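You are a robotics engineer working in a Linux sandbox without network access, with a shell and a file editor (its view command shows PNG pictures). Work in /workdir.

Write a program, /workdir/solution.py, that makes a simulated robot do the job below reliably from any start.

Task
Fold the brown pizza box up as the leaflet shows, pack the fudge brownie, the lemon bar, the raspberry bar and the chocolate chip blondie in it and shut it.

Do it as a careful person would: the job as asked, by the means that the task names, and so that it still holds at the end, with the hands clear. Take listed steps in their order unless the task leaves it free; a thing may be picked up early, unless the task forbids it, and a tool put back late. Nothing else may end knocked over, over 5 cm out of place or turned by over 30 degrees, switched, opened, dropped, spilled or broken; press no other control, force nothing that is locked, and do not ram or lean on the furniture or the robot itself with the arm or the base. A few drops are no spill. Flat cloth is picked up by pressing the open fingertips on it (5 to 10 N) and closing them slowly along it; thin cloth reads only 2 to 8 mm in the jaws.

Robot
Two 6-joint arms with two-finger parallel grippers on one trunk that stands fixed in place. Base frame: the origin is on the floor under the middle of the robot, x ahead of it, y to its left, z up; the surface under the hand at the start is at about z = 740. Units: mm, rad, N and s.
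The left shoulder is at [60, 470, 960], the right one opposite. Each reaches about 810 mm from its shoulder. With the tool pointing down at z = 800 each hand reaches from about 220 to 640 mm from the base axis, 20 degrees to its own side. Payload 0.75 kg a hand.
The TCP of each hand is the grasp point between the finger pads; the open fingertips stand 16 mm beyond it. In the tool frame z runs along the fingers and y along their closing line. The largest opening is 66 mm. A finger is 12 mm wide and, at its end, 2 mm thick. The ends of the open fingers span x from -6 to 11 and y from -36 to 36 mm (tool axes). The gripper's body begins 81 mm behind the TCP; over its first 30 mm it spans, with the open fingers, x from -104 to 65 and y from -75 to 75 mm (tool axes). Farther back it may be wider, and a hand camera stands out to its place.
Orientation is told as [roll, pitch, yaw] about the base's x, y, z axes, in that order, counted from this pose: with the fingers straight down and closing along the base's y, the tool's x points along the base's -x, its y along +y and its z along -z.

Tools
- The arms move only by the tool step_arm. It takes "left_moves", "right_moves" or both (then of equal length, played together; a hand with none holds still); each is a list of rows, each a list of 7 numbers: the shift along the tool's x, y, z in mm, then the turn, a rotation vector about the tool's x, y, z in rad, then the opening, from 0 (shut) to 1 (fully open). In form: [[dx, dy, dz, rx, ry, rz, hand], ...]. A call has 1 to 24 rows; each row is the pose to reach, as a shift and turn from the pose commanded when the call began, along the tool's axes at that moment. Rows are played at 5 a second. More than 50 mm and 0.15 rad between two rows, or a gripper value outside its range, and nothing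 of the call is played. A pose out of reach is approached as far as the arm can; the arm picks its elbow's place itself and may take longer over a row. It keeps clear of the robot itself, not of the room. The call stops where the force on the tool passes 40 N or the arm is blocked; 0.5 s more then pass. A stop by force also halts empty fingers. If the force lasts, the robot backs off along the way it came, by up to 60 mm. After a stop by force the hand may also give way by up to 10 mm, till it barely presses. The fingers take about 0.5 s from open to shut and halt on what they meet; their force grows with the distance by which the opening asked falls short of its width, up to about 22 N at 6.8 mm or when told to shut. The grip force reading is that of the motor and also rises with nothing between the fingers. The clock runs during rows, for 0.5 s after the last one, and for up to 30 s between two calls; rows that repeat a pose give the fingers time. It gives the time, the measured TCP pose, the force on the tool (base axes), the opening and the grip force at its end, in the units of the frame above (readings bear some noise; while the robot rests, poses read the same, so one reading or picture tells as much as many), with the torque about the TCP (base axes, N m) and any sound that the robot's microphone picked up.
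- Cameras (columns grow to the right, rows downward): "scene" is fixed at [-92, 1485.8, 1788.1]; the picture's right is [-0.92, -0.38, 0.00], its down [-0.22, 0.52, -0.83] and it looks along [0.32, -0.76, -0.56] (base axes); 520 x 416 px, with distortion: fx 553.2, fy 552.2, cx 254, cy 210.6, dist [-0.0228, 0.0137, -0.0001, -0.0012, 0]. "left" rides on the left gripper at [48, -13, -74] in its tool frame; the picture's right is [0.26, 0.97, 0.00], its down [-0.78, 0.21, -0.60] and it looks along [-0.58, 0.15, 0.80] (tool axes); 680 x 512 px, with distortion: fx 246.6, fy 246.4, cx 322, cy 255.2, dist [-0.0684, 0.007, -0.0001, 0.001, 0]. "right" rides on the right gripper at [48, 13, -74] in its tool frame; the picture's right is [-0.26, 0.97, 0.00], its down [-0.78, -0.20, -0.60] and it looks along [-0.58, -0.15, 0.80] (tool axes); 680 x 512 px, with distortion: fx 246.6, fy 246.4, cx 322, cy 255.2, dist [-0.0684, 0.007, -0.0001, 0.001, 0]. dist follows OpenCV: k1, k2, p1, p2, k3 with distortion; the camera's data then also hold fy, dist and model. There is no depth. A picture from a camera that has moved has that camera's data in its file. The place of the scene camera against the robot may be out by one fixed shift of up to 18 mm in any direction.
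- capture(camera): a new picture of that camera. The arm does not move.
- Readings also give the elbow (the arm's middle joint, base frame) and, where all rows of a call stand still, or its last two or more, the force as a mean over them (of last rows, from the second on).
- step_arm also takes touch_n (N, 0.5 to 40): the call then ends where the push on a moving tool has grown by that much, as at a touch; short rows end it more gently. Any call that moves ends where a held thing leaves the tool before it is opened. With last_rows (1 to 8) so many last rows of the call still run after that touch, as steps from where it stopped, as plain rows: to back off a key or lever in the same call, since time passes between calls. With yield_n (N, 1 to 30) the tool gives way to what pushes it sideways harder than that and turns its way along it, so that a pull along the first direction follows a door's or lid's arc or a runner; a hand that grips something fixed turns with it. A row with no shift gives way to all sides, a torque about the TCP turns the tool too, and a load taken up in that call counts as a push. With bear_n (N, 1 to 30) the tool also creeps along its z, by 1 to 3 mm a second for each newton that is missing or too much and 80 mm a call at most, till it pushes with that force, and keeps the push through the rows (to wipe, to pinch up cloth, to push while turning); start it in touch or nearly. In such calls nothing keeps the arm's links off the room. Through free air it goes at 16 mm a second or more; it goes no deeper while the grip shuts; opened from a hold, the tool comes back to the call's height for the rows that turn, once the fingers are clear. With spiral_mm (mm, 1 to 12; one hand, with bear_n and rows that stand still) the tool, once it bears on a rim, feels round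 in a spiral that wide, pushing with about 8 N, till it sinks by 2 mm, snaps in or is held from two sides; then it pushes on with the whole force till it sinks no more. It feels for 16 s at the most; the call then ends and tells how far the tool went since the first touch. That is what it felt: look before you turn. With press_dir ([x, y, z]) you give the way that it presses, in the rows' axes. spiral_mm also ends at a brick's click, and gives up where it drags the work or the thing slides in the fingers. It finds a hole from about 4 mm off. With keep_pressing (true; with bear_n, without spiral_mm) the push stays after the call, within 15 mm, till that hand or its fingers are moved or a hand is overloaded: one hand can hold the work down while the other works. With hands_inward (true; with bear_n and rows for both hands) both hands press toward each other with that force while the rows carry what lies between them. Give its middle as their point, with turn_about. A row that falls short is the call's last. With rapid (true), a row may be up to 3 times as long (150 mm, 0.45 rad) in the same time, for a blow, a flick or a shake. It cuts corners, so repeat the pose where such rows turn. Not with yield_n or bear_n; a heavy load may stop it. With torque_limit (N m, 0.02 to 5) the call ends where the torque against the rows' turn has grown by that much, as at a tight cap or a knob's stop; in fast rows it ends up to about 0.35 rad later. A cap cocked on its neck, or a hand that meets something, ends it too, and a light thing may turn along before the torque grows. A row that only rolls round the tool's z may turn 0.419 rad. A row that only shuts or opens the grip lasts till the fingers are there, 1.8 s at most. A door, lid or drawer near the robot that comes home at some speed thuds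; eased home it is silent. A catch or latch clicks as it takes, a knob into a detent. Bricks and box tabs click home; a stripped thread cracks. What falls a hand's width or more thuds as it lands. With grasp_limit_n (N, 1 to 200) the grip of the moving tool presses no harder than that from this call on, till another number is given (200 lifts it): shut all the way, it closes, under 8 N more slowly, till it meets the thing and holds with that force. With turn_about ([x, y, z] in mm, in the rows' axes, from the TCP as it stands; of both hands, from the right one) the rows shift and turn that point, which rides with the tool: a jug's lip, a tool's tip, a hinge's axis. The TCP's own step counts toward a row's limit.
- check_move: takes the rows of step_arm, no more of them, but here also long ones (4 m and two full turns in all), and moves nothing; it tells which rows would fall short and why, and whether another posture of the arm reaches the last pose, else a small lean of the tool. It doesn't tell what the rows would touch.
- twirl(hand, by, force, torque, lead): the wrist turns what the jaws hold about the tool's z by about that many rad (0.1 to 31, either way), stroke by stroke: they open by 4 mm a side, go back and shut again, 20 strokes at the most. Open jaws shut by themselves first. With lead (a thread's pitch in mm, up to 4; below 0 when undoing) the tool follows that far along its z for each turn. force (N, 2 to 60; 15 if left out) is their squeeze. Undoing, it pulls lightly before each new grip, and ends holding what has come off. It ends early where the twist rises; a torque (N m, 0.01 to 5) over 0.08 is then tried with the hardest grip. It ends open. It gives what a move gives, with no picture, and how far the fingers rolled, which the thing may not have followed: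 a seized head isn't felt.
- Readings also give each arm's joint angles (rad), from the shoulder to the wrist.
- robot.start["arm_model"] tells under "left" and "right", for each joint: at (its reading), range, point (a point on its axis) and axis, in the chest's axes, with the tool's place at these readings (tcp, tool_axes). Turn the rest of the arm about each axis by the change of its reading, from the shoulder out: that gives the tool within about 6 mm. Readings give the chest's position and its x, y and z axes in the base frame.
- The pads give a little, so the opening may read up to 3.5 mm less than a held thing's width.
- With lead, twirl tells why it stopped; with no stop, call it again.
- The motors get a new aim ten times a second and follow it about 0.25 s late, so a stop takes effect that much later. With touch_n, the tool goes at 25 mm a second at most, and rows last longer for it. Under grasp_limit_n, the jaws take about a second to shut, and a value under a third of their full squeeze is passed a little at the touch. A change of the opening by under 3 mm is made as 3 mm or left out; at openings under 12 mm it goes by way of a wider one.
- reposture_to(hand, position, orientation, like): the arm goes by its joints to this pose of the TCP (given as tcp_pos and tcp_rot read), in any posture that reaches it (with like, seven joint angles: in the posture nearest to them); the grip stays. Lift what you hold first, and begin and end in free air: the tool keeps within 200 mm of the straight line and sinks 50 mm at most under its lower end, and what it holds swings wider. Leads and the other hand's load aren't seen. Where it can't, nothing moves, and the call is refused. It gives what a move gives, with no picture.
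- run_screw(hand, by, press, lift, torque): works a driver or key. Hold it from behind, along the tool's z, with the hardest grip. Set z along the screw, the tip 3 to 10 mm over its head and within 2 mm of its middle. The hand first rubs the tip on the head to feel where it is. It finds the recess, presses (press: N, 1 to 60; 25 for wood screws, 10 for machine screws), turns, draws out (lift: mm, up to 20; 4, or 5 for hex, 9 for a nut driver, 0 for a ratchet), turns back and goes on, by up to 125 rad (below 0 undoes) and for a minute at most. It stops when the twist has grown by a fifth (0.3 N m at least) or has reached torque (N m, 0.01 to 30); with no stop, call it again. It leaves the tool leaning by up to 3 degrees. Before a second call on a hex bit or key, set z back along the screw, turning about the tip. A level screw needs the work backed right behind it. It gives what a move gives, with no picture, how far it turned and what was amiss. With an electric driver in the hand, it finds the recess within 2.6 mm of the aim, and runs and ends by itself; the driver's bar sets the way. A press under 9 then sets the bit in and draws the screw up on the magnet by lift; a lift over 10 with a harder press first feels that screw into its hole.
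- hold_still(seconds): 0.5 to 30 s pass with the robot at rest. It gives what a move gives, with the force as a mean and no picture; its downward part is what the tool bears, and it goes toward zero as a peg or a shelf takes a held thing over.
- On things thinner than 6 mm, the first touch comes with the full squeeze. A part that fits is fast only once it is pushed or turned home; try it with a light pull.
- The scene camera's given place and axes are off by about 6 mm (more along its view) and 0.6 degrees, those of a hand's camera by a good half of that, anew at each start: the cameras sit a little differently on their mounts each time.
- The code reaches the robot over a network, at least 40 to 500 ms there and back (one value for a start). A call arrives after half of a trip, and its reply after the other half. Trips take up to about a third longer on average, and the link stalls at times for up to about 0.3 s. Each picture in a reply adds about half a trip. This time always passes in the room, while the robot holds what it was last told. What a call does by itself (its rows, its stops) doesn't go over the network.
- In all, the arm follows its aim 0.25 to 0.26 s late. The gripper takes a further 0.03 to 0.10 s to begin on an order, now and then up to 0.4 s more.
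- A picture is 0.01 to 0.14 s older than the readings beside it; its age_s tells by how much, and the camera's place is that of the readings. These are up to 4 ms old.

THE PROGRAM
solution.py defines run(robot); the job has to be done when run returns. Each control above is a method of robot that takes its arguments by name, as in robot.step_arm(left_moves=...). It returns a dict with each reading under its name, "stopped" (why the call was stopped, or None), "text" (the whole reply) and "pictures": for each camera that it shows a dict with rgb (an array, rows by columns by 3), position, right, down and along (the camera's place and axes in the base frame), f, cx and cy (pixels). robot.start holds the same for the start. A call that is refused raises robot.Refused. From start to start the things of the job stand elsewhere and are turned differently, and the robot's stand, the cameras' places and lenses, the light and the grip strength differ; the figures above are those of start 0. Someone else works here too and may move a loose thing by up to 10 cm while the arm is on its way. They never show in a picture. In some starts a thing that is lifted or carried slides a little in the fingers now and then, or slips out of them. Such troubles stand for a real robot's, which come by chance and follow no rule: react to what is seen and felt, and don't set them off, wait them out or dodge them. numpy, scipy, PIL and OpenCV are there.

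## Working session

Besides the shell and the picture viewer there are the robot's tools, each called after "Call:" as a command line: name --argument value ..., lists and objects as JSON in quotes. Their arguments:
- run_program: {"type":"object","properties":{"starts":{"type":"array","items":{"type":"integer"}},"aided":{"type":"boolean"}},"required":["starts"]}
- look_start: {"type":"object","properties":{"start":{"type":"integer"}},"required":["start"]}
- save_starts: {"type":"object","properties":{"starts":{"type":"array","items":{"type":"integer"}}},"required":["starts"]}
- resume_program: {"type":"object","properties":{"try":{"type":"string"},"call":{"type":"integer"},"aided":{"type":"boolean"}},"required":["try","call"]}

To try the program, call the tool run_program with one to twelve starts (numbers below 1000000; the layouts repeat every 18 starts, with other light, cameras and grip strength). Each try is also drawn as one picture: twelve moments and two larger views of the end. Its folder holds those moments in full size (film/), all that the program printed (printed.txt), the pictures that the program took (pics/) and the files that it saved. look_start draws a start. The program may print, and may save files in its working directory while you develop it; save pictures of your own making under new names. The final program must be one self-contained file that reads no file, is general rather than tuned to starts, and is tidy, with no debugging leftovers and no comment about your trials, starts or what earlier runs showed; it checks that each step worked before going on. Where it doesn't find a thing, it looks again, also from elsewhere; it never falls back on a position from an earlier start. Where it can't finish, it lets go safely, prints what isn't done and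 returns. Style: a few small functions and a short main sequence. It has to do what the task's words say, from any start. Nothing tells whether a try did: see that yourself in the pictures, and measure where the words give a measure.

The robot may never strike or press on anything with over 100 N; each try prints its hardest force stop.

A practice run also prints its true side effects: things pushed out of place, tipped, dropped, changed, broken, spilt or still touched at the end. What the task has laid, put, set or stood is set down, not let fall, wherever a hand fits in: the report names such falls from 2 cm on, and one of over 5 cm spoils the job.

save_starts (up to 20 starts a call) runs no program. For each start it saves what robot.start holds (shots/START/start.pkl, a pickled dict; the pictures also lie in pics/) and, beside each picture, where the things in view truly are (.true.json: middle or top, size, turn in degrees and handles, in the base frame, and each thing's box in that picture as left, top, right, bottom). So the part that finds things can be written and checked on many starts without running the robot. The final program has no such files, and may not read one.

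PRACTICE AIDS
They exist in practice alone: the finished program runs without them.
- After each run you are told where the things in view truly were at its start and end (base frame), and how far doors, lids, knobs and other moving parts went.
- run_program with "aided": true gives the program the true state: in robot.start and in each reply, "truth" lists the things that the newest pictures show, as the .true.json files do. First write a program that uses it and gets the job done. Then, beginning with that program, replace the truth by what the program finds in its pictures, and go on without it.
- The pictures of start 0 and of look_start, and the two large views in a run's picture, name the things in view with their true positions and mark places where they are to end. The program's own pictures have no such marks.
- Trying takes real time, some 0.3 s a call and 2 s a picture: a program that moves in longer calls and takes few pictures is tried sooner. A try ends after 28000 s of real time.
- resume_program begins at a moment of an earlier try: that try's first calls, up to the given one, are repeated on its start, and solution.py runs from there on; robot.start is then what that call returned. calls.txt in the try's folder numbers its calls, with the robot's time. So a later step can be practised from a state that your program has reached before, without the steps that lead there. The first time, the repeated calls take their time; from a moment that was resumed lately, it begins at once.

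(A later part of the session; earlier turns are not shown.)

```bash
cd /workdir && wc -l src/*.py && cat src/bars.py
```

```text
  240 src/arm.py
  193 src/bars.py
   91 src/blank.py
  121 src/box.py
   68 src/dev.py
    4 src/e1.py
   15 src/e2.py
   26 src/e3.py
   30 src/e4.py
  107 src/front.py
   90 src/geo.py
  306 src/hands.py
    6 src/head.py
   48 src/job.py
  260 src/lid.py
   72 src/room.py
   61 src/survey.py
   97 src/view.py
 1835 total
# ---------------------------------------------------------------- the bars
# The colour of each one's top against the table's: log(red / green), log(green / blue), log(green).
BARS = {'fudge brownie': (0.33, 0.15, -1.15), 'lemon bar': (0.08, 0.84, 0),
        'raspberry bar': (0.98, -0.11, -1.3), 'chocolate chip blondie': (0.23, 0.51, -0.25)}
# The same for card and for the table, each in light and in shade.
GROUNDS = [(0.18, 0.29, -0.35), (0.22, 0.31, -1.2), (0, 0, 0), (0, 0, -1.2)]
SLOTS = [(36, -38), (-36, -38), (36, 39), (-36, 39)]
BAR_TOP, BAR_GRIP = TABLE + 22.5, TABLE + 7


def cells(low, high, size, z):
    return np.mgrid[low[0]:high[0]:size, low[1]:high[1]:size, z:z + 1].T[0].swapaxes(0, 1)


def tints(views, grid, blur):
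    logs = np.log(cv2.medianBlur((from_above(views, grid, 16).clip(0, 1.27) * 200).astype(np.uint8), blur) / 200 + 0.04)
    return np.dstack([-np.diff(logs), logs[..., 1]])


def fit_rectangle(like, grid, yaws):
    """Where a bar's top fits a map of likeness best: (share that fits, middle, heading of its long side)."""
    like, size = like.astype(np.float32), grid[1, 0, 0] - grid[0, 0, 0]
    around, fits = cells((-48, -48), (48.1, 48.1), size, 0), []
    for yaw in yaws:
        outside = (abs(around @ turn(Z, yaw))[..., :2] - (32, 21)).max(2)
        top = np.clip(0.5 - outside / size, 0, 1)
        ring = (1 - top) * (outside < 6)
        score = cv2.filter2D(like, -1, top / top.sum() - 0.7 * ring / ring.sum(), borderType=cv2.BORDER_CONSTANT)
        fits.append((score.max(), grid.reshape(-1, 3)[score.argmax()], yaw))
    return max(fits, key=lambda fit: fit[0])


def find_bar(views, name, low, high):
    """A bar's middle and the heading of its long side, between two corners; None if it is not seen there."""
    grid = cells(low, high, 2, BAR_TOP)
    apart = norm((tints(views, grid, 5)[:, :, None] - np.array([*BARS.values(), *GROUNDS])) * (1, 1, 0.2), axis=3)
    like = (apart.argmin(2) == list(BARS).index(name)) & (apart.min(2) < 0.33)
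    share, middle, yaw = fit_rectangle(like, grid, range(0, 180, 10))
    rough = share  #D
    if share < 0.55:
        print('rough', name, round(share, 2), middle)  #D
        return None
    grid = cells(middle - 60, middle + 61, 1, BAR_TOP)
    tint = tints(views, grid, 7)
    colour = np.median(tint[48:73, 48:73], (0, 1))
    like = np.exp(-(((tint - colour) / (0.06 + 0.12 * colour[0], 0.06 + 0.1 * abs(colour[1]), 0.25)) ** 2).sum(2) ** 2 / 4)
    share, middle, yaw = fit_rectangle(like, grid, yaw + np.arange(-12, 13, 1.5))
    bar_seen(name, middle, yaw, rough, share)  #D
    return (middle, yaw) if share > 0.42 else None


def overlook(left, right, box, relay, round_):
    """Pictures from above of the box and of the table beside it, from other places in each round."""
    shift, views = 40 * np.array([sin(140 * round_), cos(140 * round_), 0]), []
    for arm, place in ((right, (500, -140, 1000)), (right, (440, -330, 1000)), (left, relay + (-30, 20, 220)), (left, box.point(-20, 20, 270))):
        arm.travel(arm.drawn_in(at(place + shift, leaning(32, arm.away(place + shift), 160))))
        arm.go(arm.T, 66, grasp_limit_n=200)
        views.append(arm.view())
    if not box.locate(views[2:]):
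        look(left, box, [0, 0, 0], -Y, 240)
    else: compare(box, views)  #D
    return views


def gripping(middle, toward, tilt, height=0):
    return at([*middle[:2], BAR_GRIP + 11 * sin(tilt) + height], leaning(tilt, toward))


def best_grip(arm, middle, yaw, tilts):
    """The easiest way to take a bar across its short side: (strain, heading, tilt)."""
    toward = yaw if cos(yaw - arm.away(middle)) > 0 else yaw + 180
    strains = [arm.strain(np.r_[middle[:2], TABLE + 20][None], leaning(tilt, toward)[None, :, 2])[0] + tilt / 200 for tilt in tilts]
    return min(strains), toward, tilts[np.argmin(strains)]


def pick(arm, name, middle, toward, tilt):
    """Take a bar, looking again from close by, and closing little by little so as not to dent it. Tells whether it is held."""
    arm.travel(gripping(middle, toward, tilt, 40) @ pose(-85 * Z))
    for _ in range(3):
        arm.go(gripping(middle, toward, tilt) @ pose(-95 * Z), 66, step=30)
        found = find_bar([arm.view()], name, middle - 90, middle + 90)
        if not found or norm((found[0] - middle)[:2]) > 30:
            return False
        shift, middle, toward = norm((found[0] - middle)[:2]), found[0], toward + (found[1] - toward + 90) % 180 - 90
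        if shift < 8:
            break
    arm.go(gripping(middle, toward, tilt) @ pose(-30 * Z), 64)
    arm.go(gripping(middle, toward, tilt), step=6)
    arm.go(arm.T, 47, grasp_limit_n=200)
    for gap in np.arange(40.4, 36, -0.8):
        arm.go(arm.T, gap + 3.2, rest=1)
        arm.go(arm.T, gap, rest=3)
        arm.go(arm.T, rest=1)
        trace(arm, f'grip{arm.gap:.1f}/{arm.squeeze:.1f}')  #D
        if arm.squeeze > 1.1:
            return True
    release(arm)
    return False


def release(arm):
    arm.go(arm.T, min(max(arm.gap + 12, 52), 66), rest=2)
    arm.go(arm.T @ pose(-100 * Z), step=14)


def carry(arm, goal, height):
    """Carry the held bar at this height over a goal and set it down there, unless it slips out on the way."""
    if not arm.joints_for([pose(height * Z) @ between(arm.T, goal, t) for t in np.linspace(0, 1, 9)] + [goal]):
        release(arm)
        raise Trouble(f'the {arm.hand} hand cannot carry the bar that far')
    for T, step in ((pose(height * Z) @ arm.T, 10), (pose(height * Z) @ goal, 18), (pose(6 * Z) @ goal, 10), (goal, 3)):
        stopped = arm.go(T, step=step)['stopped']
        if step == 3 or stopped: trace(arm, 'carry')  #D
        if stopped:
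            break
    release(arm)


def best_relay(left, right, spots, free, tilt):
    """Of spots with so much room round them, the best for passing a bar from the right hand to the left: (middle, heading)."""
    bother = ((56 - free).clip(0) / 5) ** 2 + left.strain(spots + 20 * Z, -Z[None]) + spots[:, 1] / 200
    bother += ((325 - spots[:, 0]).clip(0) / 15) ** 2
    totals = {toward: bother + right.strain(spots + 20 * Z, leaning(tilt, toward)[None, :, 2]) for toward in (20, 40, 60, 80)}
    toward = min(totals, key=lambda toward: totals[toward].min())
    print('   spot', spots[totals[toward].argmin()], toward, round(totals[toward].min(), 1))  #D
    return spots[totals[toward].argmin()], toward


def bare_spots(views, box):
    """Spots on the table before the box, and how much bare room each one has now."""
    grid = cells((box.room.edge, -200), (600, 260), 2, TABLE + 2)
    tint = tints(views, grid, 3)
    bare = (abs(tint[..., :2]).max(2) < 0.15) & (tint[..., 2] > -1.2)
    bare &= tint[..., 2] > cv2.morphologyEx(tint[..., 2], cv2.MORPH_CLOSE, square(7)) - 0.2
    free = 2 * cv2.distanceTransform(np.pad(bare, 1).astype(np.uint8), cv2.DIST_L2, 5)[1:-1:4, 1:-1:4].ravel()
    spots = grid[::4, ::4].reshape(-1, 3)
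    return spots, np.minimum(free, (abs(xf(inv(box.base), spots))[:, :2] - 112).max(1))


def is_packed(box, middle, yaw):
    """Whether a bar lies on the floor clear of where the wings and the flap come down."""
    corners = middle + np.array([(32, 21, 0), (32, -21, 0), (-32, 21, 0), (-32, -21, 0)]) @ turn(Z, yaw).T
    return abs(xf(inv(box.base), corners)[:, :2] - 2 * Y[:2]).max() < 80


def pass_over(views, left, right, box, name, place):
    """Bring a bar within the left hand's reach. Gives its new place, or None if it was not held."""
    strain, toward, tilt = best_grip(right, *place, (20, 26, 32, 38))
    print('   R grip', name, round(strain, 1), toward, tilt)  #D
    place_there, resting = best_relay(left, right, *bare_spots(views, box), tilt), right.T
    held = pick(right, name, place[0], toward, tilt)
    if held:
        carry(right, gripping(*place_there, tilt, 0), 32)
    right.rise(60)
    right.travel(resting)
    return place_there if held else None


def put_in(left, box, name, place, slot):
    _, toward, tilt = best_grip(left, *place, (0, 8, 15))
    if pick(left, name, place[0], toward, tilt):
        carry(left, gripping(box.point(*slot, 0), box.yaw - 90, tilt, -1.5), 62)
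    left.rise(60)


def pack_bars(left, right, box):
    """Bring the bars into the box one by one, going each time by what is seen."""
    def strain(place):
        return best_grip(left, *place, (0, 8, 15))[0]

    spots = box.room.CELLS[::2, ::2].reshape(-1, 3)
    relay, _ = best_relay(left, right, spots, np.minimum(box.room.clearance(spots), spots[:, 0] - box.room.edge) - 6, 26)
    box.room.keep_free(relay, 66)
    make_room(left, box, [(left, (*slot, 10), -Z) for slot in SLOTS])
    box.spread[:] = 0.2
    for round_ in range(20):
        views = overlook(left, right, box, relay, round_)
        places = {name: find_bar(views, name, (box.room.edge - 30, -420), (780, 420)) for name in BARS}
        seen = {name: place for name, place in places.items() if place}
        loose = [name for name in seen if not is_packed(box, *seen[name])]
        if len(seen) == len(BARS) and not loose:
            return
        if loose and (len(seen) == len(BARS) or round_ % 3 == 2):
            name = min(loose, key=lambda name: strain(seen[name]))
            others = [place[0] for other, place in seen.items() if other != name]
            slot = max(SLOTS, key=lambda slot: min([norm(box.point(*slot, 22) - other) for other in others] + [68]))
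            place = seen[name] if strain(seen[name]) < 3 else pass_over(views, left, right, box, name, seen[name])
            if place:
                put_in(left, box, name, place, slot)
        if round_ > 9: raise Trouble('rounds')  #D
    raise Trouble('not all the bars are in the box')
```

```bash
cd /workdir && cat src/hands.py src/job.py
```

```text
# ---------------------------------------------------------------- what the hands do to card
SIDES = {-1: 'left', 1: 'right'}


class Jaws:
    """Poses for jaws that close across a line on the box: x outward from the line, z up from the table."""

    def __init__(self, arm, box, point, out):
        self.frame = box.base @ pose(point, np.c_[out, np.cross(Z, out), Z])
        self.out, self.along = self.frame[:3, 0], self.frame[:3, 1]
        self.flip = -1 if cos(heading(self.along) - arm.away(self.frame[:3, 3])) > 0 else 1

    def tip(self, gap):
        """The outer fingertip in the tool's frame; the inner one for a gap below 0."""
        return np.array([0, self.flip * gap / 2, TIP])

    def outer(self, x, z, tilt=0, gap=0):
        """The outer fingertip at (x, z), the hand leaning inward by tilt."""
        return self.frame @ at([x, 0, z], turn(-Y, tilt) @ axes(-Z, self.flip * X), self.tip(gap))

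    def inner(self, x, z, tilt, gap):
        return self.outer(x, z, tilt, -gap)

    def inner_x(self, T, gap):
        return xf(inv(self.frame) @ T, self.tip(-gap))[0]


def steps(start, end, count):
    return np.linspace(start, end, count + 1)[1:]


def watch(right, box):
    """Put the right hand where it sees the box from the front, out of the left hand's way."""
    middle = np.r_[np.clip(box.base[:2, 3], (380, 130), (460, 280)), TABLE]
    right.travel(at(middle + (-60, -340, 230), leaning(42, 80, 15)))
    right.go(right.T, 66, grasp_limit_n=200)


def look(arm, box, point, out, height=115):
    """Find the box from above a point of it, and again from higher up if need be. Gives the jaws' poses there."""
    for lift in (0, 90, 170):
        T = arm.drawn_in(Jaws(arm, box, point, out).outer(10, height + lift))
        if not arm.joints_for([on_way for on_way, _ in arm.line(T)]):
            arm.rise(max(T[2, 3] + 50 - arm.T[2, 3], 0), step=40)
            arm.travel(arm.drawn_in(pose(50 * Z) @ T))
        arm.go(T, 66, step=40, grasp_limit_n=200)
        views = [a.view() for a in (arm, arm.other) if a.gap > 60]
        before = box.base[:3, 3]
        if box.locate(views):
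            compare(box, views)  #D
            if norm(box.base[:3, 3] - before) < 50:
                return Jaws(arm, box, point, out)
        else: compare(box, views, 'LOST')  #D
    raise Trouble('the box is not where it can be seen')


def land(arm, jaws, x, gap, weight, nudge=0):
    """Set the outer fingertip on the table at x and lean till the inner one bears too. Gives that tilt and height."""
    tilt = -4.
    arm.go(jaws.outer(x + nudge, 90, tilt, gap), gap)
    arm.travel(arm.T)
    arm.go(jaws.outer(x + nudge, 8, tilt, gap), step=14)
    if nudge:
        arm.follow(arm.line(jaws.outer(x + nudge, 2, tilt, gap), step=3))
        arm.go(jaws.outer(x, 1.5, tilt, gap), step=3)
    arm.go(jaws.outer(x, -1, tilt, gap), step=4)
    for share in (0.6, 1, 1):
        arm.press([(jaws.outer(x, -0.5, tilt, gap), gap)] * 2, -share * weight * Z, jaws.tip(20))
    while tilt < -1.5 and arm.moment @ jaws.along < 0.004 * arm.force[2]:
        tilt += 0.3
        arm.press([(jaws.outer(x, -0.5, tilt, gap), gap)] * 2, -weight * Z)
    return tilt, -0.5 - gap * sin(tilt)


def drag(arm, box, spot):
    """Slide the blank to a spot with both fingertips pressed on its floor."""
    jaws = look(arm, box, [0, 35, CARD], -Y)
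    land(arm, jaws, 33, 66, 14)
    way = np.r_[(spot - box.base)[:2, 3], 0]
    path = arm.line(pose(way + 6 * unit(way)) @ arm.T, step=8)
    for first in range(0, len(path), 6):
        arm.press(path[first:first + 6], -14 * Z + 5.6 * unit(way))
    box.base = pose(way) @ box.base
    let_up(arm)


def let_up(arm):
    arm.load(-3 * Z)
    arm.go(arm.T, rest=1)
    arm.rise()


def take_wall(arm, box, sx, spot=None):
    """Grip a side wall, which sets it upright, and slide the box by it to a spot."""
    jaws = look(arm, box, [sx * 91.4, 35, 0], sx * X)
    arm.go(jaws.outer(4, 75), 50)
    arm.travel(arm.T)
    arm.go(jaws.outer(4, 24), step=12)
    arm.go(jaws.outer(-2, 24, 5), 0, rest=6, grasp_limit_n=8)
    arm.go(arm.T, rest=4, grasp_limit_n=16)
    if spot is not None:
        goal = spot @ inv(box.base) @ arm.T
        arm.follow([(between(arm.T, goal, t), 0) for t in steps(0, 1, 2 * len(arm.line(goal)))])
        box.base = spot
    trace(arm, 'wall')  #D
    arm.go(arm.T, 30, rest=1)
    arm.rise(70)
    box.expect(SIDES[sx], 88, 5)


def plan_move(arm, box, touches, shove):
    """Where to slide the box for these touches: (bother left, bother saved, spot, wall to take it by or 0)."""
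    plans = []
    for sx in [sx for sx, side in SIDES.items() if box[side] > 65] or [0]:
        grip = (arm, (sx * 91.4, 35, 24), -Z)
        spot, left, saved = box.room.best_spot(box, touches + [grip], shove, sx != 0)
        plans.append((left + arm.strain(box.point(*grip[1])[None], -Z[None])[0], saved, spot, sx))
    return min(plans, key=lambda plan: plan[0])


def make_room(arm, box, touches, shove=pose()):
    """Slide the box to where these touches are in easy reach and nothing is in the way."""
    for _ in range(4):
        left, saved, spot, sx = plan_move(arm, box, touches, shove)
        if saved >= 1.5: print(f'   plan {left:.1f} {saved:.1f}', spot[:2, 3], round(heading(spot[:3, 0])), sx)  #D
        if saved < 1.5:
            break
        take_wall(arm, box, sx, spot) if sx else drag(arm, box, spot)
        look(arm, box, [sx * 91.4, 35, 0], sx * X if sx else -Y)
    box.spot = box.base


def pry(arm, jaws, tilt, z, angle, end, least):
    """Pinch a low panel between its edge and the pinned inner fingertip and tip it up.

    The blank is pushed along a little as the hand leans, which keeps the edge on the outer finger.
    Gives the inner fingertip's place, the tilt, and whether the panel has folded between the jaws.
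    """
    def pinch():
        arm.press([(arm.T, max(least, arm.gap - 18))] * 5, -26 * Z, grasp_limit_n=6)
        for _ in range(2):
            rock(tilt + 0.35, 4)

    def rock(to, rows, squeeze=14):
        nonlocal tilt
        x = jaws.inner_x(arm.T, arm.gap)
        keys = steps((x, tilt), (x - 0.3 * max(to - tilt, 0) - (squeeze > 0 > tilt), to), rows)
        path = [(jaws.inner(u, z, a, arm.gap), max(least, arm.gap - squeeze)) for u, a in keys]
        arm.press(path, -26 * Z - squeeze / 4 * jaws.out, jaws.tip(-60), grasp_limit_n=7.5)
        tilt = to

    if angle < 3:  # Lifted a hair, the edge stays up by a millimetre, and the finger gets a deeper hold.
        level, wide = tilt, arm.gap
        pinch()
        rock(level + 2.3, 3)
        arm.press([(arm.T, min(wide + 3, 66))] * 4, -26 * Z)
        rock(level - 0.2, 3, 0)
    pinch()
    width = arm.gap
    stiff = [(a, 1) for a in np.arange(9, 20, 1.5)] if angle < 6 else [(15, 5)]
    for to, rows in [(2.5, 4), (7.5, 4), *stiff, (24, 6), (36, 9), (end, 7)]:
        rock(to, rows)
        if to in (7.5, 24, end) or arm.gap < width - 11: trace(arm, f'a{tilt:.0f}')  #D
        if arm.gap < width - 11:
            break
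    return jaws.inner_x(arm.T, arm.gap), tilt, arm.gap < width - 11 and angle + tilt > 29


def stroke(arm, box, jaws, width, angle, peak, wait, apex=None):
    """Bend a panel once toward `peak` degrees, the inner fingertip pinning the card inside its crease."""
    reach = apex or width * cos(angle) + CARD / 2 * sin(angle)
    pin = min(63 - reach, 8 if apex else width - 3 if angle > 12 else 12)
    gap, rest = min(66, reach + pin + 4), 180 - peak
    end = 35 if pin > 45 else 40 if pin > 30 else 38 if apex and angle > 15 else 46
    if peak > 90 + end:
        least = (pin * sin(rest) + CARD / 2 * (1 - cos(rest))) / sin(end + rest)
    else:
        least = (pin - width * cos(rest)) * cos(end) + width * sin(rest) * sin(end) + 1
    tilt, z = land(arm, jaws, reach - 4 if apex else gap - pin, gap, 26 if angle < 40 else 18, 12 if apex else 0)
    x = first = jaws.inner_x(arm.T, gap)
    folded = angle > 40
    if not folded:
        x, tilt, folded = pry(arm, jaws, tilt, z, angle, end, least)

    def lean(to, count, weight, **options):
        path = [(jaws.inner(x, z, a, g), g) for a, g in steps((tilt, arm.gap), to, count)]
        arm.press(path, -weight * Z, jaws.tip(-60), **options)
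        if to[0] == end: trace(arm, f'f{to[0]:.0f}')  #D
        return to[0]

    if folded:
        half = max(tilt, 0.8 * end), 0.75 * arm.gap + 0.25 * least
        for key in (half, *steps(half, (end, least), 2)):
            tilt = lean(key, 6, 20, grasp_limit_n=14)
        arm.robot.hold_still(seconds=wait)
    arm.force_trim = 0
    lean((25 if folded else min(tilt, 36), 66), 9 if folded else 3, 10)
    slid = min(x - first + gap - reach - pin, 0) * jaws.out
    back = np.r_[(box.spot - box.base)[:2, 3], 0] - slid
    back *= 50 / max(norm(back), 50)
    if norm(back) > 8:
        arm.press(arm.line(pose(back) @ arm.T, step=7), -12 * Z + 5 * unit(back), jaws.tip(-60))
        slid = slid + back
    box.base = pose(slid) @ box.base
    if apex and angle > 15:
        arm.load(-3 * Z)
        arm.go(arm.T, rest=1)
        arm.load()
        arm.go(arm.T @ pose(-100 * Z), step=10)
    else:
        let_up(arm)


def front_reach(box):
    """How far the front wall's top stands out from its crease."""
    return 53.2 * cos(box['front']) + max(0, 6.6 * cos(box['front'] + box['top'])) + CARD / 2


def crease_needs(arm, point, out, width):
    """The touches of a stroke, and how it shoves the box along."""
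    leans = [(arm, point - 20 * out + CARD * Z, sin(tilt) * out - cos(tilt) * Z) for tilt in (29, 46)]
    return [(arm, point + (width + 4) * out, -Z), *leans], pose(-20 * out)


def crease(arm, box, name, width, goal, peak):
    """Work a crease till its panel stays up at the goal by itself, or near it after further strokes."""
    k = BLANK.names.index(name)
    point, out = np.r_[BLANK.outlines[k][:2].mean(0), 0], np.cross(Z, BLANK.axis[k])
    for tries in range(16):
        if not tries or norm((box.base - box.spot)[:3, 3]) > 40:
            make_room(arm, box, *crease_needs(arm, point, out, width))
        jaws = look(arm, box, point, out)
        angle = box[name] + (box['top'] if name == 'inner' else 0)
        if name == 'front' and box['inner'] + box['top'] < 62:
            raise Trouble('the inner wall has come unfolded')
        if angle > goal:
            return
        if norm((box.base - box.spot)[:3, 3]) > 40:
            continue
        apex = front_reach(box) if name == 'front' else None
        wait = 0.5 if name == 'flap' or angle < 40 and peak > 150 else 25
        stroke(arm, box, jaws, width, angle, peak, wait, apex)
        goal -= 4 * (angle > 60)
        box.expect(name, 55, 30)
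        if name in ('inner', 'front'):
            box.expect('top', 4, 1)
        for other, spread in (('inner', 28), ('left', 8), ('right', 8)) if name == 'front' else ():
            box.expect(other, spread=spread)
        for ear in (' front ear', ' back ear') if name in SIDES.values() and angle > 40 else ():
            box.expect(name + ear, -12, 15)
    raise Trouble(f'the {name} crease does not stay folded')


def fold_sides(left, right, box):
    """Fold up both side walls, first the one that is easier to get at."""
    def bother(sx):
        return plan_move(left, box, *crease_needs(left, sx * 91.4 * X, sx * X, 53))[0]

    for sx in sorted(SIDES, key=bother):
        crease(left, box, SIDES[sx], 53, 84, 162)


def fold_ear(arm, box, sx, sy):
    """Pin the floor with one fingertip in a corner and sweep the ear round with the other.

    A back ear has to stay well in, or the back wall would jam under it.
    """
    name = SIDES[sx] + (' front ear' if sy < 0 else ' back ear')
    pin = np.array([sx * 76.4, sy * 62.3, CARD])
    for tries in range(6):
        make_room(arm, box, [(arm, pin, -Z), (arm, (sx * 110, sy * 120, CARD), -Z)], at(pin, turn(Z, 7 * sx * sy), pin))
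        look(arm, box, [sx * 60, sy * 80, 0], sy * Y, 130)
        if box[name] > (62 if sy < 0 else 82 - tries):
            return
        flip = Jaws(arm, box, pin, sy * Y).flip

        def held(swing, gap, z=-0.5):
            out = np.array([-sx * cos(swing), -sy * sin(swing), 0])
            return box.base @ at(pin + z * Z, turn(np.cross(out, Z), 5) @ axes(-Z, flip * out), (0, -flip * gap / 2, TIP))

        def sweep(keys):
            for start, end in zip(keys, keys[1:]):
                arm.press([(held(*key), key[1]) for key in steps(start, end, 5)], -16 * Z, (0, -20 * flip, TIP))
                if end[0] in (-85, -46, -120): trace(arm, f'e{-end[0]}')  #D

        arm.travel(held(-146, 66, 90))
        arm.go(held(-146, 66, 8), step=14)
        arm.go(held(-146, 66, -1), step=4)
        for _ in range(2):
            arm.press([(held(-146, 66), 66)] * 2, -16 * Z, (0, -20 * flip, TIP))
        sweep([(-146, 66), (-128, 66), (-110, 60), (-85, 45), (-65, 28), (-46, 15), (-35, 3.5)])
        trace(arm, 'in')  #D
        arm.robot.hold_still(seconds=30)
        sweep([(-35, arm.gap + 3), (-48, 20), (-62, 30), (-85, 46), (-120, 60)])
        arm.rise(80)
        box.expect(name, 70, 30)
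        box.expect(name.split()[0], 76)
    raise Trouble(f'the {name} does not stay folded')


def fold_ears(left, right, box):
    for sy in (-1, 1):
        for sx in SIDES:
            fold_ear(left, box, sx, sy)


# ---------------------------------------------------------------- the job
def find_box(left, right, box):
    box.room = Room(survey((left, right), box), box)
    gauge(box)  #D
    watch(right, box)


JOB = [('find the box', find_box), ('fold up the sides', fold_sides), ('turn in the ears', fold_ears),
       ('crease the front', crease_front), ('lock the front wall', lock_front),
       ('fold in the wings and the flap', fold_lid_flaps), ('raise the back wall', raise_lid),
       ('pack the bars', pack_bars), ('shut the lid', close_box)]


def stand_clear(left, right, box):
    """Let go, and take both hands up and away from the box."""
    for arm in (left, right):
        arm.q = arm.q_read
        with suppress(Trouble, arm.robot.Refused):
            arm.load()
            arm.go(arm.T, 66, rest=2, grasp_limit_n=200)
            arm.rise(max(TABLE + 280 - arm.T[2, 3], 0))
    with suppress(Trouble, right.robot.Refused):
        watch(right, box)


def attempt(step, left, right, box):
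    """Do a step, and start it afresh if it goes wrong. Tells whether it is done."""
    for _ in range(3):
        try:
            step(left, right, box)
            mark(step.__name__)  #D
            return True
        except (Trouble, left.robot.Refused) as trouble:
            flush()  #D
            print(f'Trouble: {trouble}.')
            stand_clear(left, right, box)
            if S.setdefault('troubles', []).append(1) or len(S['troubles']) >= PATIENCE: break  #D
    return False


def run(robot):
    left, right, box = Arm(robot, 'left'), Arm(robot, 'right'), Box()
    left.other, right.other = right, left
    for done, (_, step) in enumerate(JOB):
        if not attempt(step, left, right, box):
            print('Not done:', ', '.join(name for name, _ in JOB[done:]))
            return
    print('The box is folded, packed and shut.')
```

```bash
cd /workdir && cat src/lid.py src/front.py
```

```text
# ---------------------------------------------------------------- the back wall and the lid
PIN = leaning(70, 60)
PINNED = np.array([-91.4, -35, 54.5])
FRONT_TIP = (0, -30.5, TIP)


def lid_point(back, lid, along, flap=0, on_flap=0):
    """A point just off the outside of the lid, or of its flap, for these crease angles."""
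    last = back + lid + flap
    return np.r_[0, along_chain(96.7, [(53, back), (along, back + lid), (on_flap, last), (1.5, last - 90)])]


def pitched(tilt):
    """Tool axes with the fingers one above the other, leaning toward the lid, or the front for a tilt below 0."""
    return axes([0, sin(tilt), -cos(tilt)], Y)


def lid_needs(left, right):
    return [(right, PINNED, PIN[:, 2]), (right, (0, -76, 52), pitched(52)[:, 2]), (right, (0, -88, 72), pitched(66)[:, 2]),
            (left, (-30, 240, 20), -Z), (left, (40, -40, 10), -Z)]


def pin_wall(right, box):
    """Hold the box down by the top of its left wall, with the side of the shut fingers."""
    def over(height):
        return box.base @ at(PINNED + height * Z, PIN, (15, 0, 0))

    right.go(right.T, 0)
    right.travel(over(70) @ pose(-40 * Z))
    right.go(over(8), step=14)
    right.go(over(0), step=3)
    for weight in (8, 15, 18):
        right.press([(over(-1), 0)] * 3, -weight * Z, (15, 0, 0))
    trace(right, 'pin')  #D


def lift_by_wing(left, box):
    """Lift the lid by its left wing, which breaks the back crease."""
    def holding(back, height=0):
        point = along_chain(96.7, [(143, back), (29, back + 90)])
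        return box.base @ at([-85.6, *point] + height * Z, turn(X, back / 2) @ axes(-Z, X), (0, 0, 8))

    left.go(left.T, 40)
    left.travel(holding(0, 80))
    left.go(holding(0), step=12)
    left.go(holding(0), 0, rest=6, grasp_limit_n=8)
    left.follow([(holding(back), 0) for back in steps(0, 72, 18)])
    trace(left, 'lifted')  #D
    left.robot.hold_still(seconds=10)
    left.follow([(holding(back), 0) for back in steps(72, 36, 9)])
    left.go(left.T, 26, rest=2)
    left.go(left.T @ pose(-80 * Z), step=14)
    box.expect('back', 22, 12)
    box.expect('lid', 0, 3)


def push_lid(left, box):
    """Push the lid's far edge over till the back wall stands and the lid's crease gives."""
    def behind(back, lid):
        edge = lid_point(back, lid, 183)
        return box.base @ at(edge + (0, max(9, 2.5 - 22 * cos(back + lid) / sin(back + lid)), -22), pitched(0))

    def sweep(*keys):
        for start, end in zip(keys, keys[1:]):
            left.follow([(behind(*key), 0) for key in steps(start, end, 14)])
            trace(left, f'b{end[0]}')  #D

    first = box['back'], box['lid']
    ready = pose(45 * box.base[:3, 1]) @ behind(*first)
    left.rise(TABLE + 300 - left.T[2, 3], 0, 40)
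    left.travel(pose((TABLE + 300 - ready[2, 3]) * Z) @ ready)
    left.go(ready)
    sweep(first, (60, 4), (90, 10), (90, 38))
    left.robot.hold_still(seconds=10)
    sweep((90, 38), (80, 15), (32, 10))
    left.rise(150)
    box.expect('back', 42, 10)
    box.expect('lid', 17, 8)


def raise_lid(left, right, box):
    """Fold the back wall and the lid up as far as they stay by themselves."""
    for _ in range(3):
        make_room(left, box, lid_needs(left, right))
        look(left, box, [-40, 120, 0], -X, 150)
        pin_wall(right, box)
        if box['back'] < 15:
            lift_by_wing(left, box)
            look(left, box, [0, 130, 0], -X, 230)
        if box['back'] > 15:
            push_lid(left, box)
        let_up(right)
        watch(right, box)
        look(left, box, [0, 0, 0], -Y, 240)
        if box['back'] > 29:
            return
    raise Trouble('the back wall does not stay up')


def astride(box, back, lid):
    """The left jaws over the lid's crease, one fingertip on the lid and the other behind the back wall."""
    tilt = np.interp(back + lid, (60, 118, 140, 156, 170, 180), (58, 50, 44, 36, 27, 22))
    return box.base @ at(lid_point(back, lid, 50), pitched(-tilt), FRONT_TIP), 57


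def prongs(box, y, z, before=44, below=53):
    """The right jaws from the front, the upper fingertip at (y, z) and the lower one so far before and below it."""
    tilt, gap = heading((before, below)), np.hypot(before, below) - 3
    return box.base @ at([0, y, z], pitched(tilt), (2, gap / 2 + 3, TIP)), gap


def poke(box, y, z):
    """The shut right fingers from the front."""
    return box.base @ at([0, y, z], pitched(52)), 0


def steer(paths):
    """Play the hands' paths pose by pose, and keep them at their true heights under load."""
    for poses in zip(*paths.values()):
        play({arm: [goal] * 2 for arm, goal in zip(paths, poses)})
        for arm in paths:
            arm.trim_height()
        trace(arm, 's')  #D


def likeliest(views, box, states):
    """Of these angles for back wall, lid and flap, take those that best explain where the pictures show card."""
    def cover(state):
        for name, angle in zip(('back', 'lid', 'flap'), state):
            box.expect(name, angle, 7)
        frames = BLANK.frames(box.base, box.angles)
        return sum(view.cover(frames) * norm(view.T[:3, 3] - box.base[:3, 3]) ** 2 for view in views)

    print('   ', sorted([(round(cover(s) / 1e7), s) for s in states], reverse=True)[:7])  #D
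    best = max(states, key=cover)
    cover(best)
    return best


def tip_lid(left, right, box):
    """Tip the lid most of the way over with the left hand, while the right one keeps the box from sliding."""
    right.travel(poke(box, -150, 110)[0])
    right.go(*poke(box, -125, 42))
    right.go(*poke(box, -101, 42), step=8)
    away, first = box.base[:3, 1], (box['back'], box['lid'])
    start, gap = astride(box, *first)
    left.rise(TABLE + 320 - left.T[2, 3], gap, 40)
    left.travel(pose(box.point(0, 330, 320), start[:3, :3]))
    left.go(pose(100 * away + 70 * Z) @ start, step=30)
    left.go(pose(15 * away) @ start, step=14)
    keys = [first, *[(back, max(lid, first[1])) for back, lid in ((70, 22), (90, 28), (90, 55))]]
    for start, end in zip(keys, keys[1:]):
        left.follow([astride(box, *key) for key in steps(start, end, 8)])


def bend_flap(left, right, box, slope, lead):
    """Catch the flap with the upper right fingertip, and bend it in till the lower one meets the front wall.
    The left hand backs the box, and holds the lid down by so many degrees more than usual."""
    def on_flap(lid, flap=slope):
        return lid_point(90, lid, 182, flap, 31)[1:]

    def squeeze(force):
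        left.load(-force * box.base[:3, 1] - 4 * Z, FRONT_TIP)
        right.load(force * box.base[:3, 1])

    squeeze(0)
    steer({left: [astride(box, 90, lid + lead) for lid in (57, 59, 60, 60)]})
    right.go(*poke(box, -100, 42), step=8)
    trace(left, 'tipped')  #D
    right.go(*poke(box, -150, 60), step=14)
    right.go(*prongs(box, *on_flap(48) + (-70, 10)))
    right.go(*prongs(box, *on_flap(48)), step=14)
    right.follow([prongs(box, *on_flap(lid)) for lid in steps(48, 67, 10)])
    trace(right, 'caught')  #D
    squeeze(4)
    steer({right: [prongs(box, *on_flap(67.5, flap), *apart) for flap, *apart in steps((slope, 44, 53), (85, 21, 54), 4)],
           left: [astride(box, 90, lid + lead) for lid in steps(59, 63, 4)]})
    trace(right, 'bent')  #D
    for y, force, lid in ((-80, 7, 64), (-77, 10, 65.5), (-76, 13, 66)):
        squeeze(force)
        steer({right: [prongs(box, y, 95, 21, 56)], left: [astride(box, 90, lid + lead)]})
    trace(right, 'in')  #D


def tuck_flap(left, right, box):
    """Bend the flap in, try again where the fingertip has slipped over its crease or its edge, and take it down inside."""
    slope, lead = np.clip(box['flap'], 45, 66), 0
    for tries_left in (2, 1, 0):
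        bend_flap(left, right, box, slope, lead)
        lid = likeliest([right.view()], box, [(90, lid, flap) for lid in range(54, 82) for flap in (55, 105)])[1]
        if 63 < lid < 75 or not tries_left:
            break
        lead += np.clip(67 - lid, -5, 6)
        left.load(-4 * Z, FRONT_TIP)
        right.load()
        right.go(*prongs(box, -165, 100, 30, 50), step=10)
        right.go(*poke(box, -150, 45))
    keys = steps((67, -76, 95, 21), (81, -80.5, 60, 16.5), 6)
    steer({right: [prongs(box, y, z, before, z - 40) for _, y, z, before in keys],
           left: [astride(box, 90, lid + lead) for lid, *_ in keys]})
    trace(right, 'down')  #D
    left.load(-4 * Z, FRONT_TIP)
    right.load()
    play({right: [prongs(box, y, z, 16.5, 22) for y, z in steps((-82, 62), (-110, 71), 7)],
          left: [astride(box, 90, lid + lead) for lid in steps(81, 84, 7)]})
    trace(right, 'off')  #D
    right.go(*prongs(box, -165, 80, 30, 30), step=14)


def press_lid(left, right, box):
    """Press the lid's front home and hold it there till the creases have set."""
    right.go(*poke(box, -135, 125))
    right.go(*poke(box, -72, 110))
    right.go(*poke(box, -72, 56), step=6)
    right.press([poke(box, -72, 51)] * 3, -3 * Z)
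    trace(right, 'press')  #D
    right.robot.hold_still(seconds=25)
    left.load()
    left.go(left.T @ pose(-50 * Z), 66, step=6)
    left.rise(190)
    right.load()
    right.go(*poke(box, -72, 64), step=2)
    trace(right, 'eased')  #D
    right.go(*poke(box, -150, 160))


def is_shut(left, right, box):
    """Whether the lid stays down when left alone."""
    watch(right, box)
    left.robot.hold_still(seconds=10)
    for name, angle, spread in (('back', 85, 12), ('lid', 80, 30), ('flap', 80, 15)):
        box.expect(name, angle, spread)
    look(left, box, [0, -30, 0], -Y, 275)
    shut, ajar = (90, 91, 87), (88, 80, 90)
    sprung = [(back, lid, flap) for back in range(40, 91, 10) for lid in range(40, 81, 8) for flap in (10, 35, 60)]
    return likeliest([left.view(), right.view()], box, [shut, ajar] + sprung) == shut


def close_box(left, right, box):
    """Shut the lid, and see that it stays shut with its flap inside."""
    for _ in range(3):
        make_room(left, box, lid_needs(left, right)[1:])
        watch(right, box)
        look(left, box, [0, -30, 0], -Y, 275)
        mark('ready')  #D
        tip_lid(left, right, box)
        tuck_flap(left, right, box)
        press_lid(left, right, box)
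        if is_shut(left, right, box):
            return
    raise Trouble('the lid does not stay shut')


def fold_lid_flaps(left, right, box):
    """Crease the lid's wings and flap while it still lies flat; the flap less, so that it will wedge the lid shut."""
    for side in ('right', 'left'):
        crease(left, box, side + ' wing', 45, 85, 152)
    crease(left, box, 'flap', 46, 48, 118)


# ---------------------------------------------------------------- the front wall
PROD = leaning(70, 80)


def crease_front(left, right, box):
    """Work the creases of the inner wall and of the front wall, so that they give when the wall is rolled."""
    crease(left, box, 'inner', 52.3, 82, 146)
    crease(left, box, 'front', 60, 46, 94)


def prod(box, y, z):
    """The shut right fingers coming from the front near the wall's left end, their lower corner at (y, z)."""
    return box.base @ at([-62, y, z], PROD, (11, 0, TIP))


def along_chain(y, links):
    """The point (y, z) that is reached from a crease at y by (length, angle from the table) links."""
    return np.array([y, CARD / 2]) + sum(length * np.array([np.sign(y) * cos(a), sin(a)]) for length, a in links)


def bear_on_wall(right, box, weight, rows=3, z=57):
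    """Press the front wall's top down and a little inward."""
    push = -weight * Z + min(7, 0.3 * weight) * box.base[:3, 1]
    right.press([(prod(box, -82, z), 0)] * rows, push, (15, 0, 0))
    trace(right, f'N{weight}')  #D


def stand_front(left, right, box):
    """Tip the front wall upright between the left jaws, and hand it over to the right fingers on its top."""
    jaws = look(left, box, [45, -96.5, 0], -Y, 130)
    right.go(right.T, 0)
    right.travel(prod(box, -190, 130))
    tilt, z = land(left, jaws, min(front_reach(box) + 4, 52), 66, 18)
    x = jaws.inner_x(left.T, 66)
    gap = 59.8 * sin(38) - x * cos(38) - 7
    for start, end in (((tilt, 66), (30, 66)), ((30, 66), (38, gap))):
        left.press([(jaws.inner(x, z, a, g), g) for a, g in steps(start, end, 8)], -18 * Z, jaws.tip(-60), grasp_limit_n=10)
        trace(left, f'a{end[0]}')  #D
    right.go(prod(box, -82, 85))
    right.go(prod(box, -82, 70), step=8)
    right.go(prod(box, -82, 63), step=3)
    for weight in (6, 13, 20):
        bear_on_wall(right, box, weight, z=61)
    left.load(-3 * Z)
    left.go(jaws.inner(x, z + 1, 38, 66), 66, step=3, rest=1)
    left.load()
    left.go(jaws.inner(x - 18, 18, 38, 66), step=6)
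    left.go(jaws.inner(x - 70, 90, 38, 66), step=14)
    trace(left, 'out')  #D
    return jaws


def roll_in(left, right, box, jaws):
    """Turn the inner wall down with the left hand while the right one presses its tabs into their slots.

    The crease on top is stiff. It gives a little more each time that the jaws ease off under the push.
    """
    # The outer fingertip's x and z and the opening, then the pushes that follow.
    keys = [((10, 100, 56), ()), ((10, 54, 56), (24,)), ((3, 49, 48), ()), ((3, 40, 43), (28,)), ((2.5, 30, 37), ()),
            ((2, 20, 24), (30,)), ((2, 15, 16), (30,))]
    keys += [((2, 15, 9.5), (33, 34, 34)), ((2, 15, 14.5), (34, 14))] * 7
    left.go(jaws.outer(10, 100, 0, 56), 56)
    clicks = right.clicks
    for (start, _), (end, weights) in zip(keys, keys[1:]):
        left.load(-2 * Z, jaws.tip(-40))
        path = [(jaws.outer(x, z, 0, gap), gap) for x, z, gap in steps(start, end, 5)]
        left.follow(path + path[-1:] * (5 if end[2] < 20 else 0), grasp_limit_n=14)
        trace(left, f'z{end[1]}')  #D
        if left.force[2] > 18:
            break
        for weight in weights:
            if right.clicks == clicks:
                bear_on_wall(right, box, weight, 8 if weight > 33 else 3)
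        if right.clicks > clicks:
            for weight in (20, 27, 27):
                bear_on_wall(right, box, weight, z=55)
            break
    right.load()
    right.go(prod(box, -82, 80), step=4)
    right.go(prod(box, -190, 130))
    left.load()
    left.go(left.T, 66, rest=2)
    left.rise(100)
    return right.clicks > clicks


def lock_front(left, right, box):
    """Stand the front wall up and roll the inner wall over till its tabs hold."""
    for _ in range(4):
        make_room(left, box, [(left, (45, -140, 0), -Z), (left, (45, -75, CARD), -sin(38) * Y - cos(38) * Z),
                              (right, (-62, -150, 110), PROD[:, 2]), (right, (-62, -80, 45), PROD[:, 2])])
        for sx, side in SIDES.items():
            if box[side] < 87:
                take_wall(left, box, sx)
        mark('square')  #D
        clicked = roll_in(left, right, box, stand_front(left, right, box))
        watch(right, box)
        for name, angle in (('front', 90), ('top', 88), ('inner', 90)) if clicked else (('front', 55), ('top', 25), ('inner', 85)):
            box.expect(name, angle, 4 if clicked else 15)
        look(left, box, [0, -96.5, 0], -Y, 130)
        if box['front'] > 82:
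            for name in ('front', 'top', 'inner', 'left', 'right', 'left front ear', 'right front ear'):
                box.expect(name, 90, 0.2)
            return
    raise Trouble('the front wall does not lock')
```

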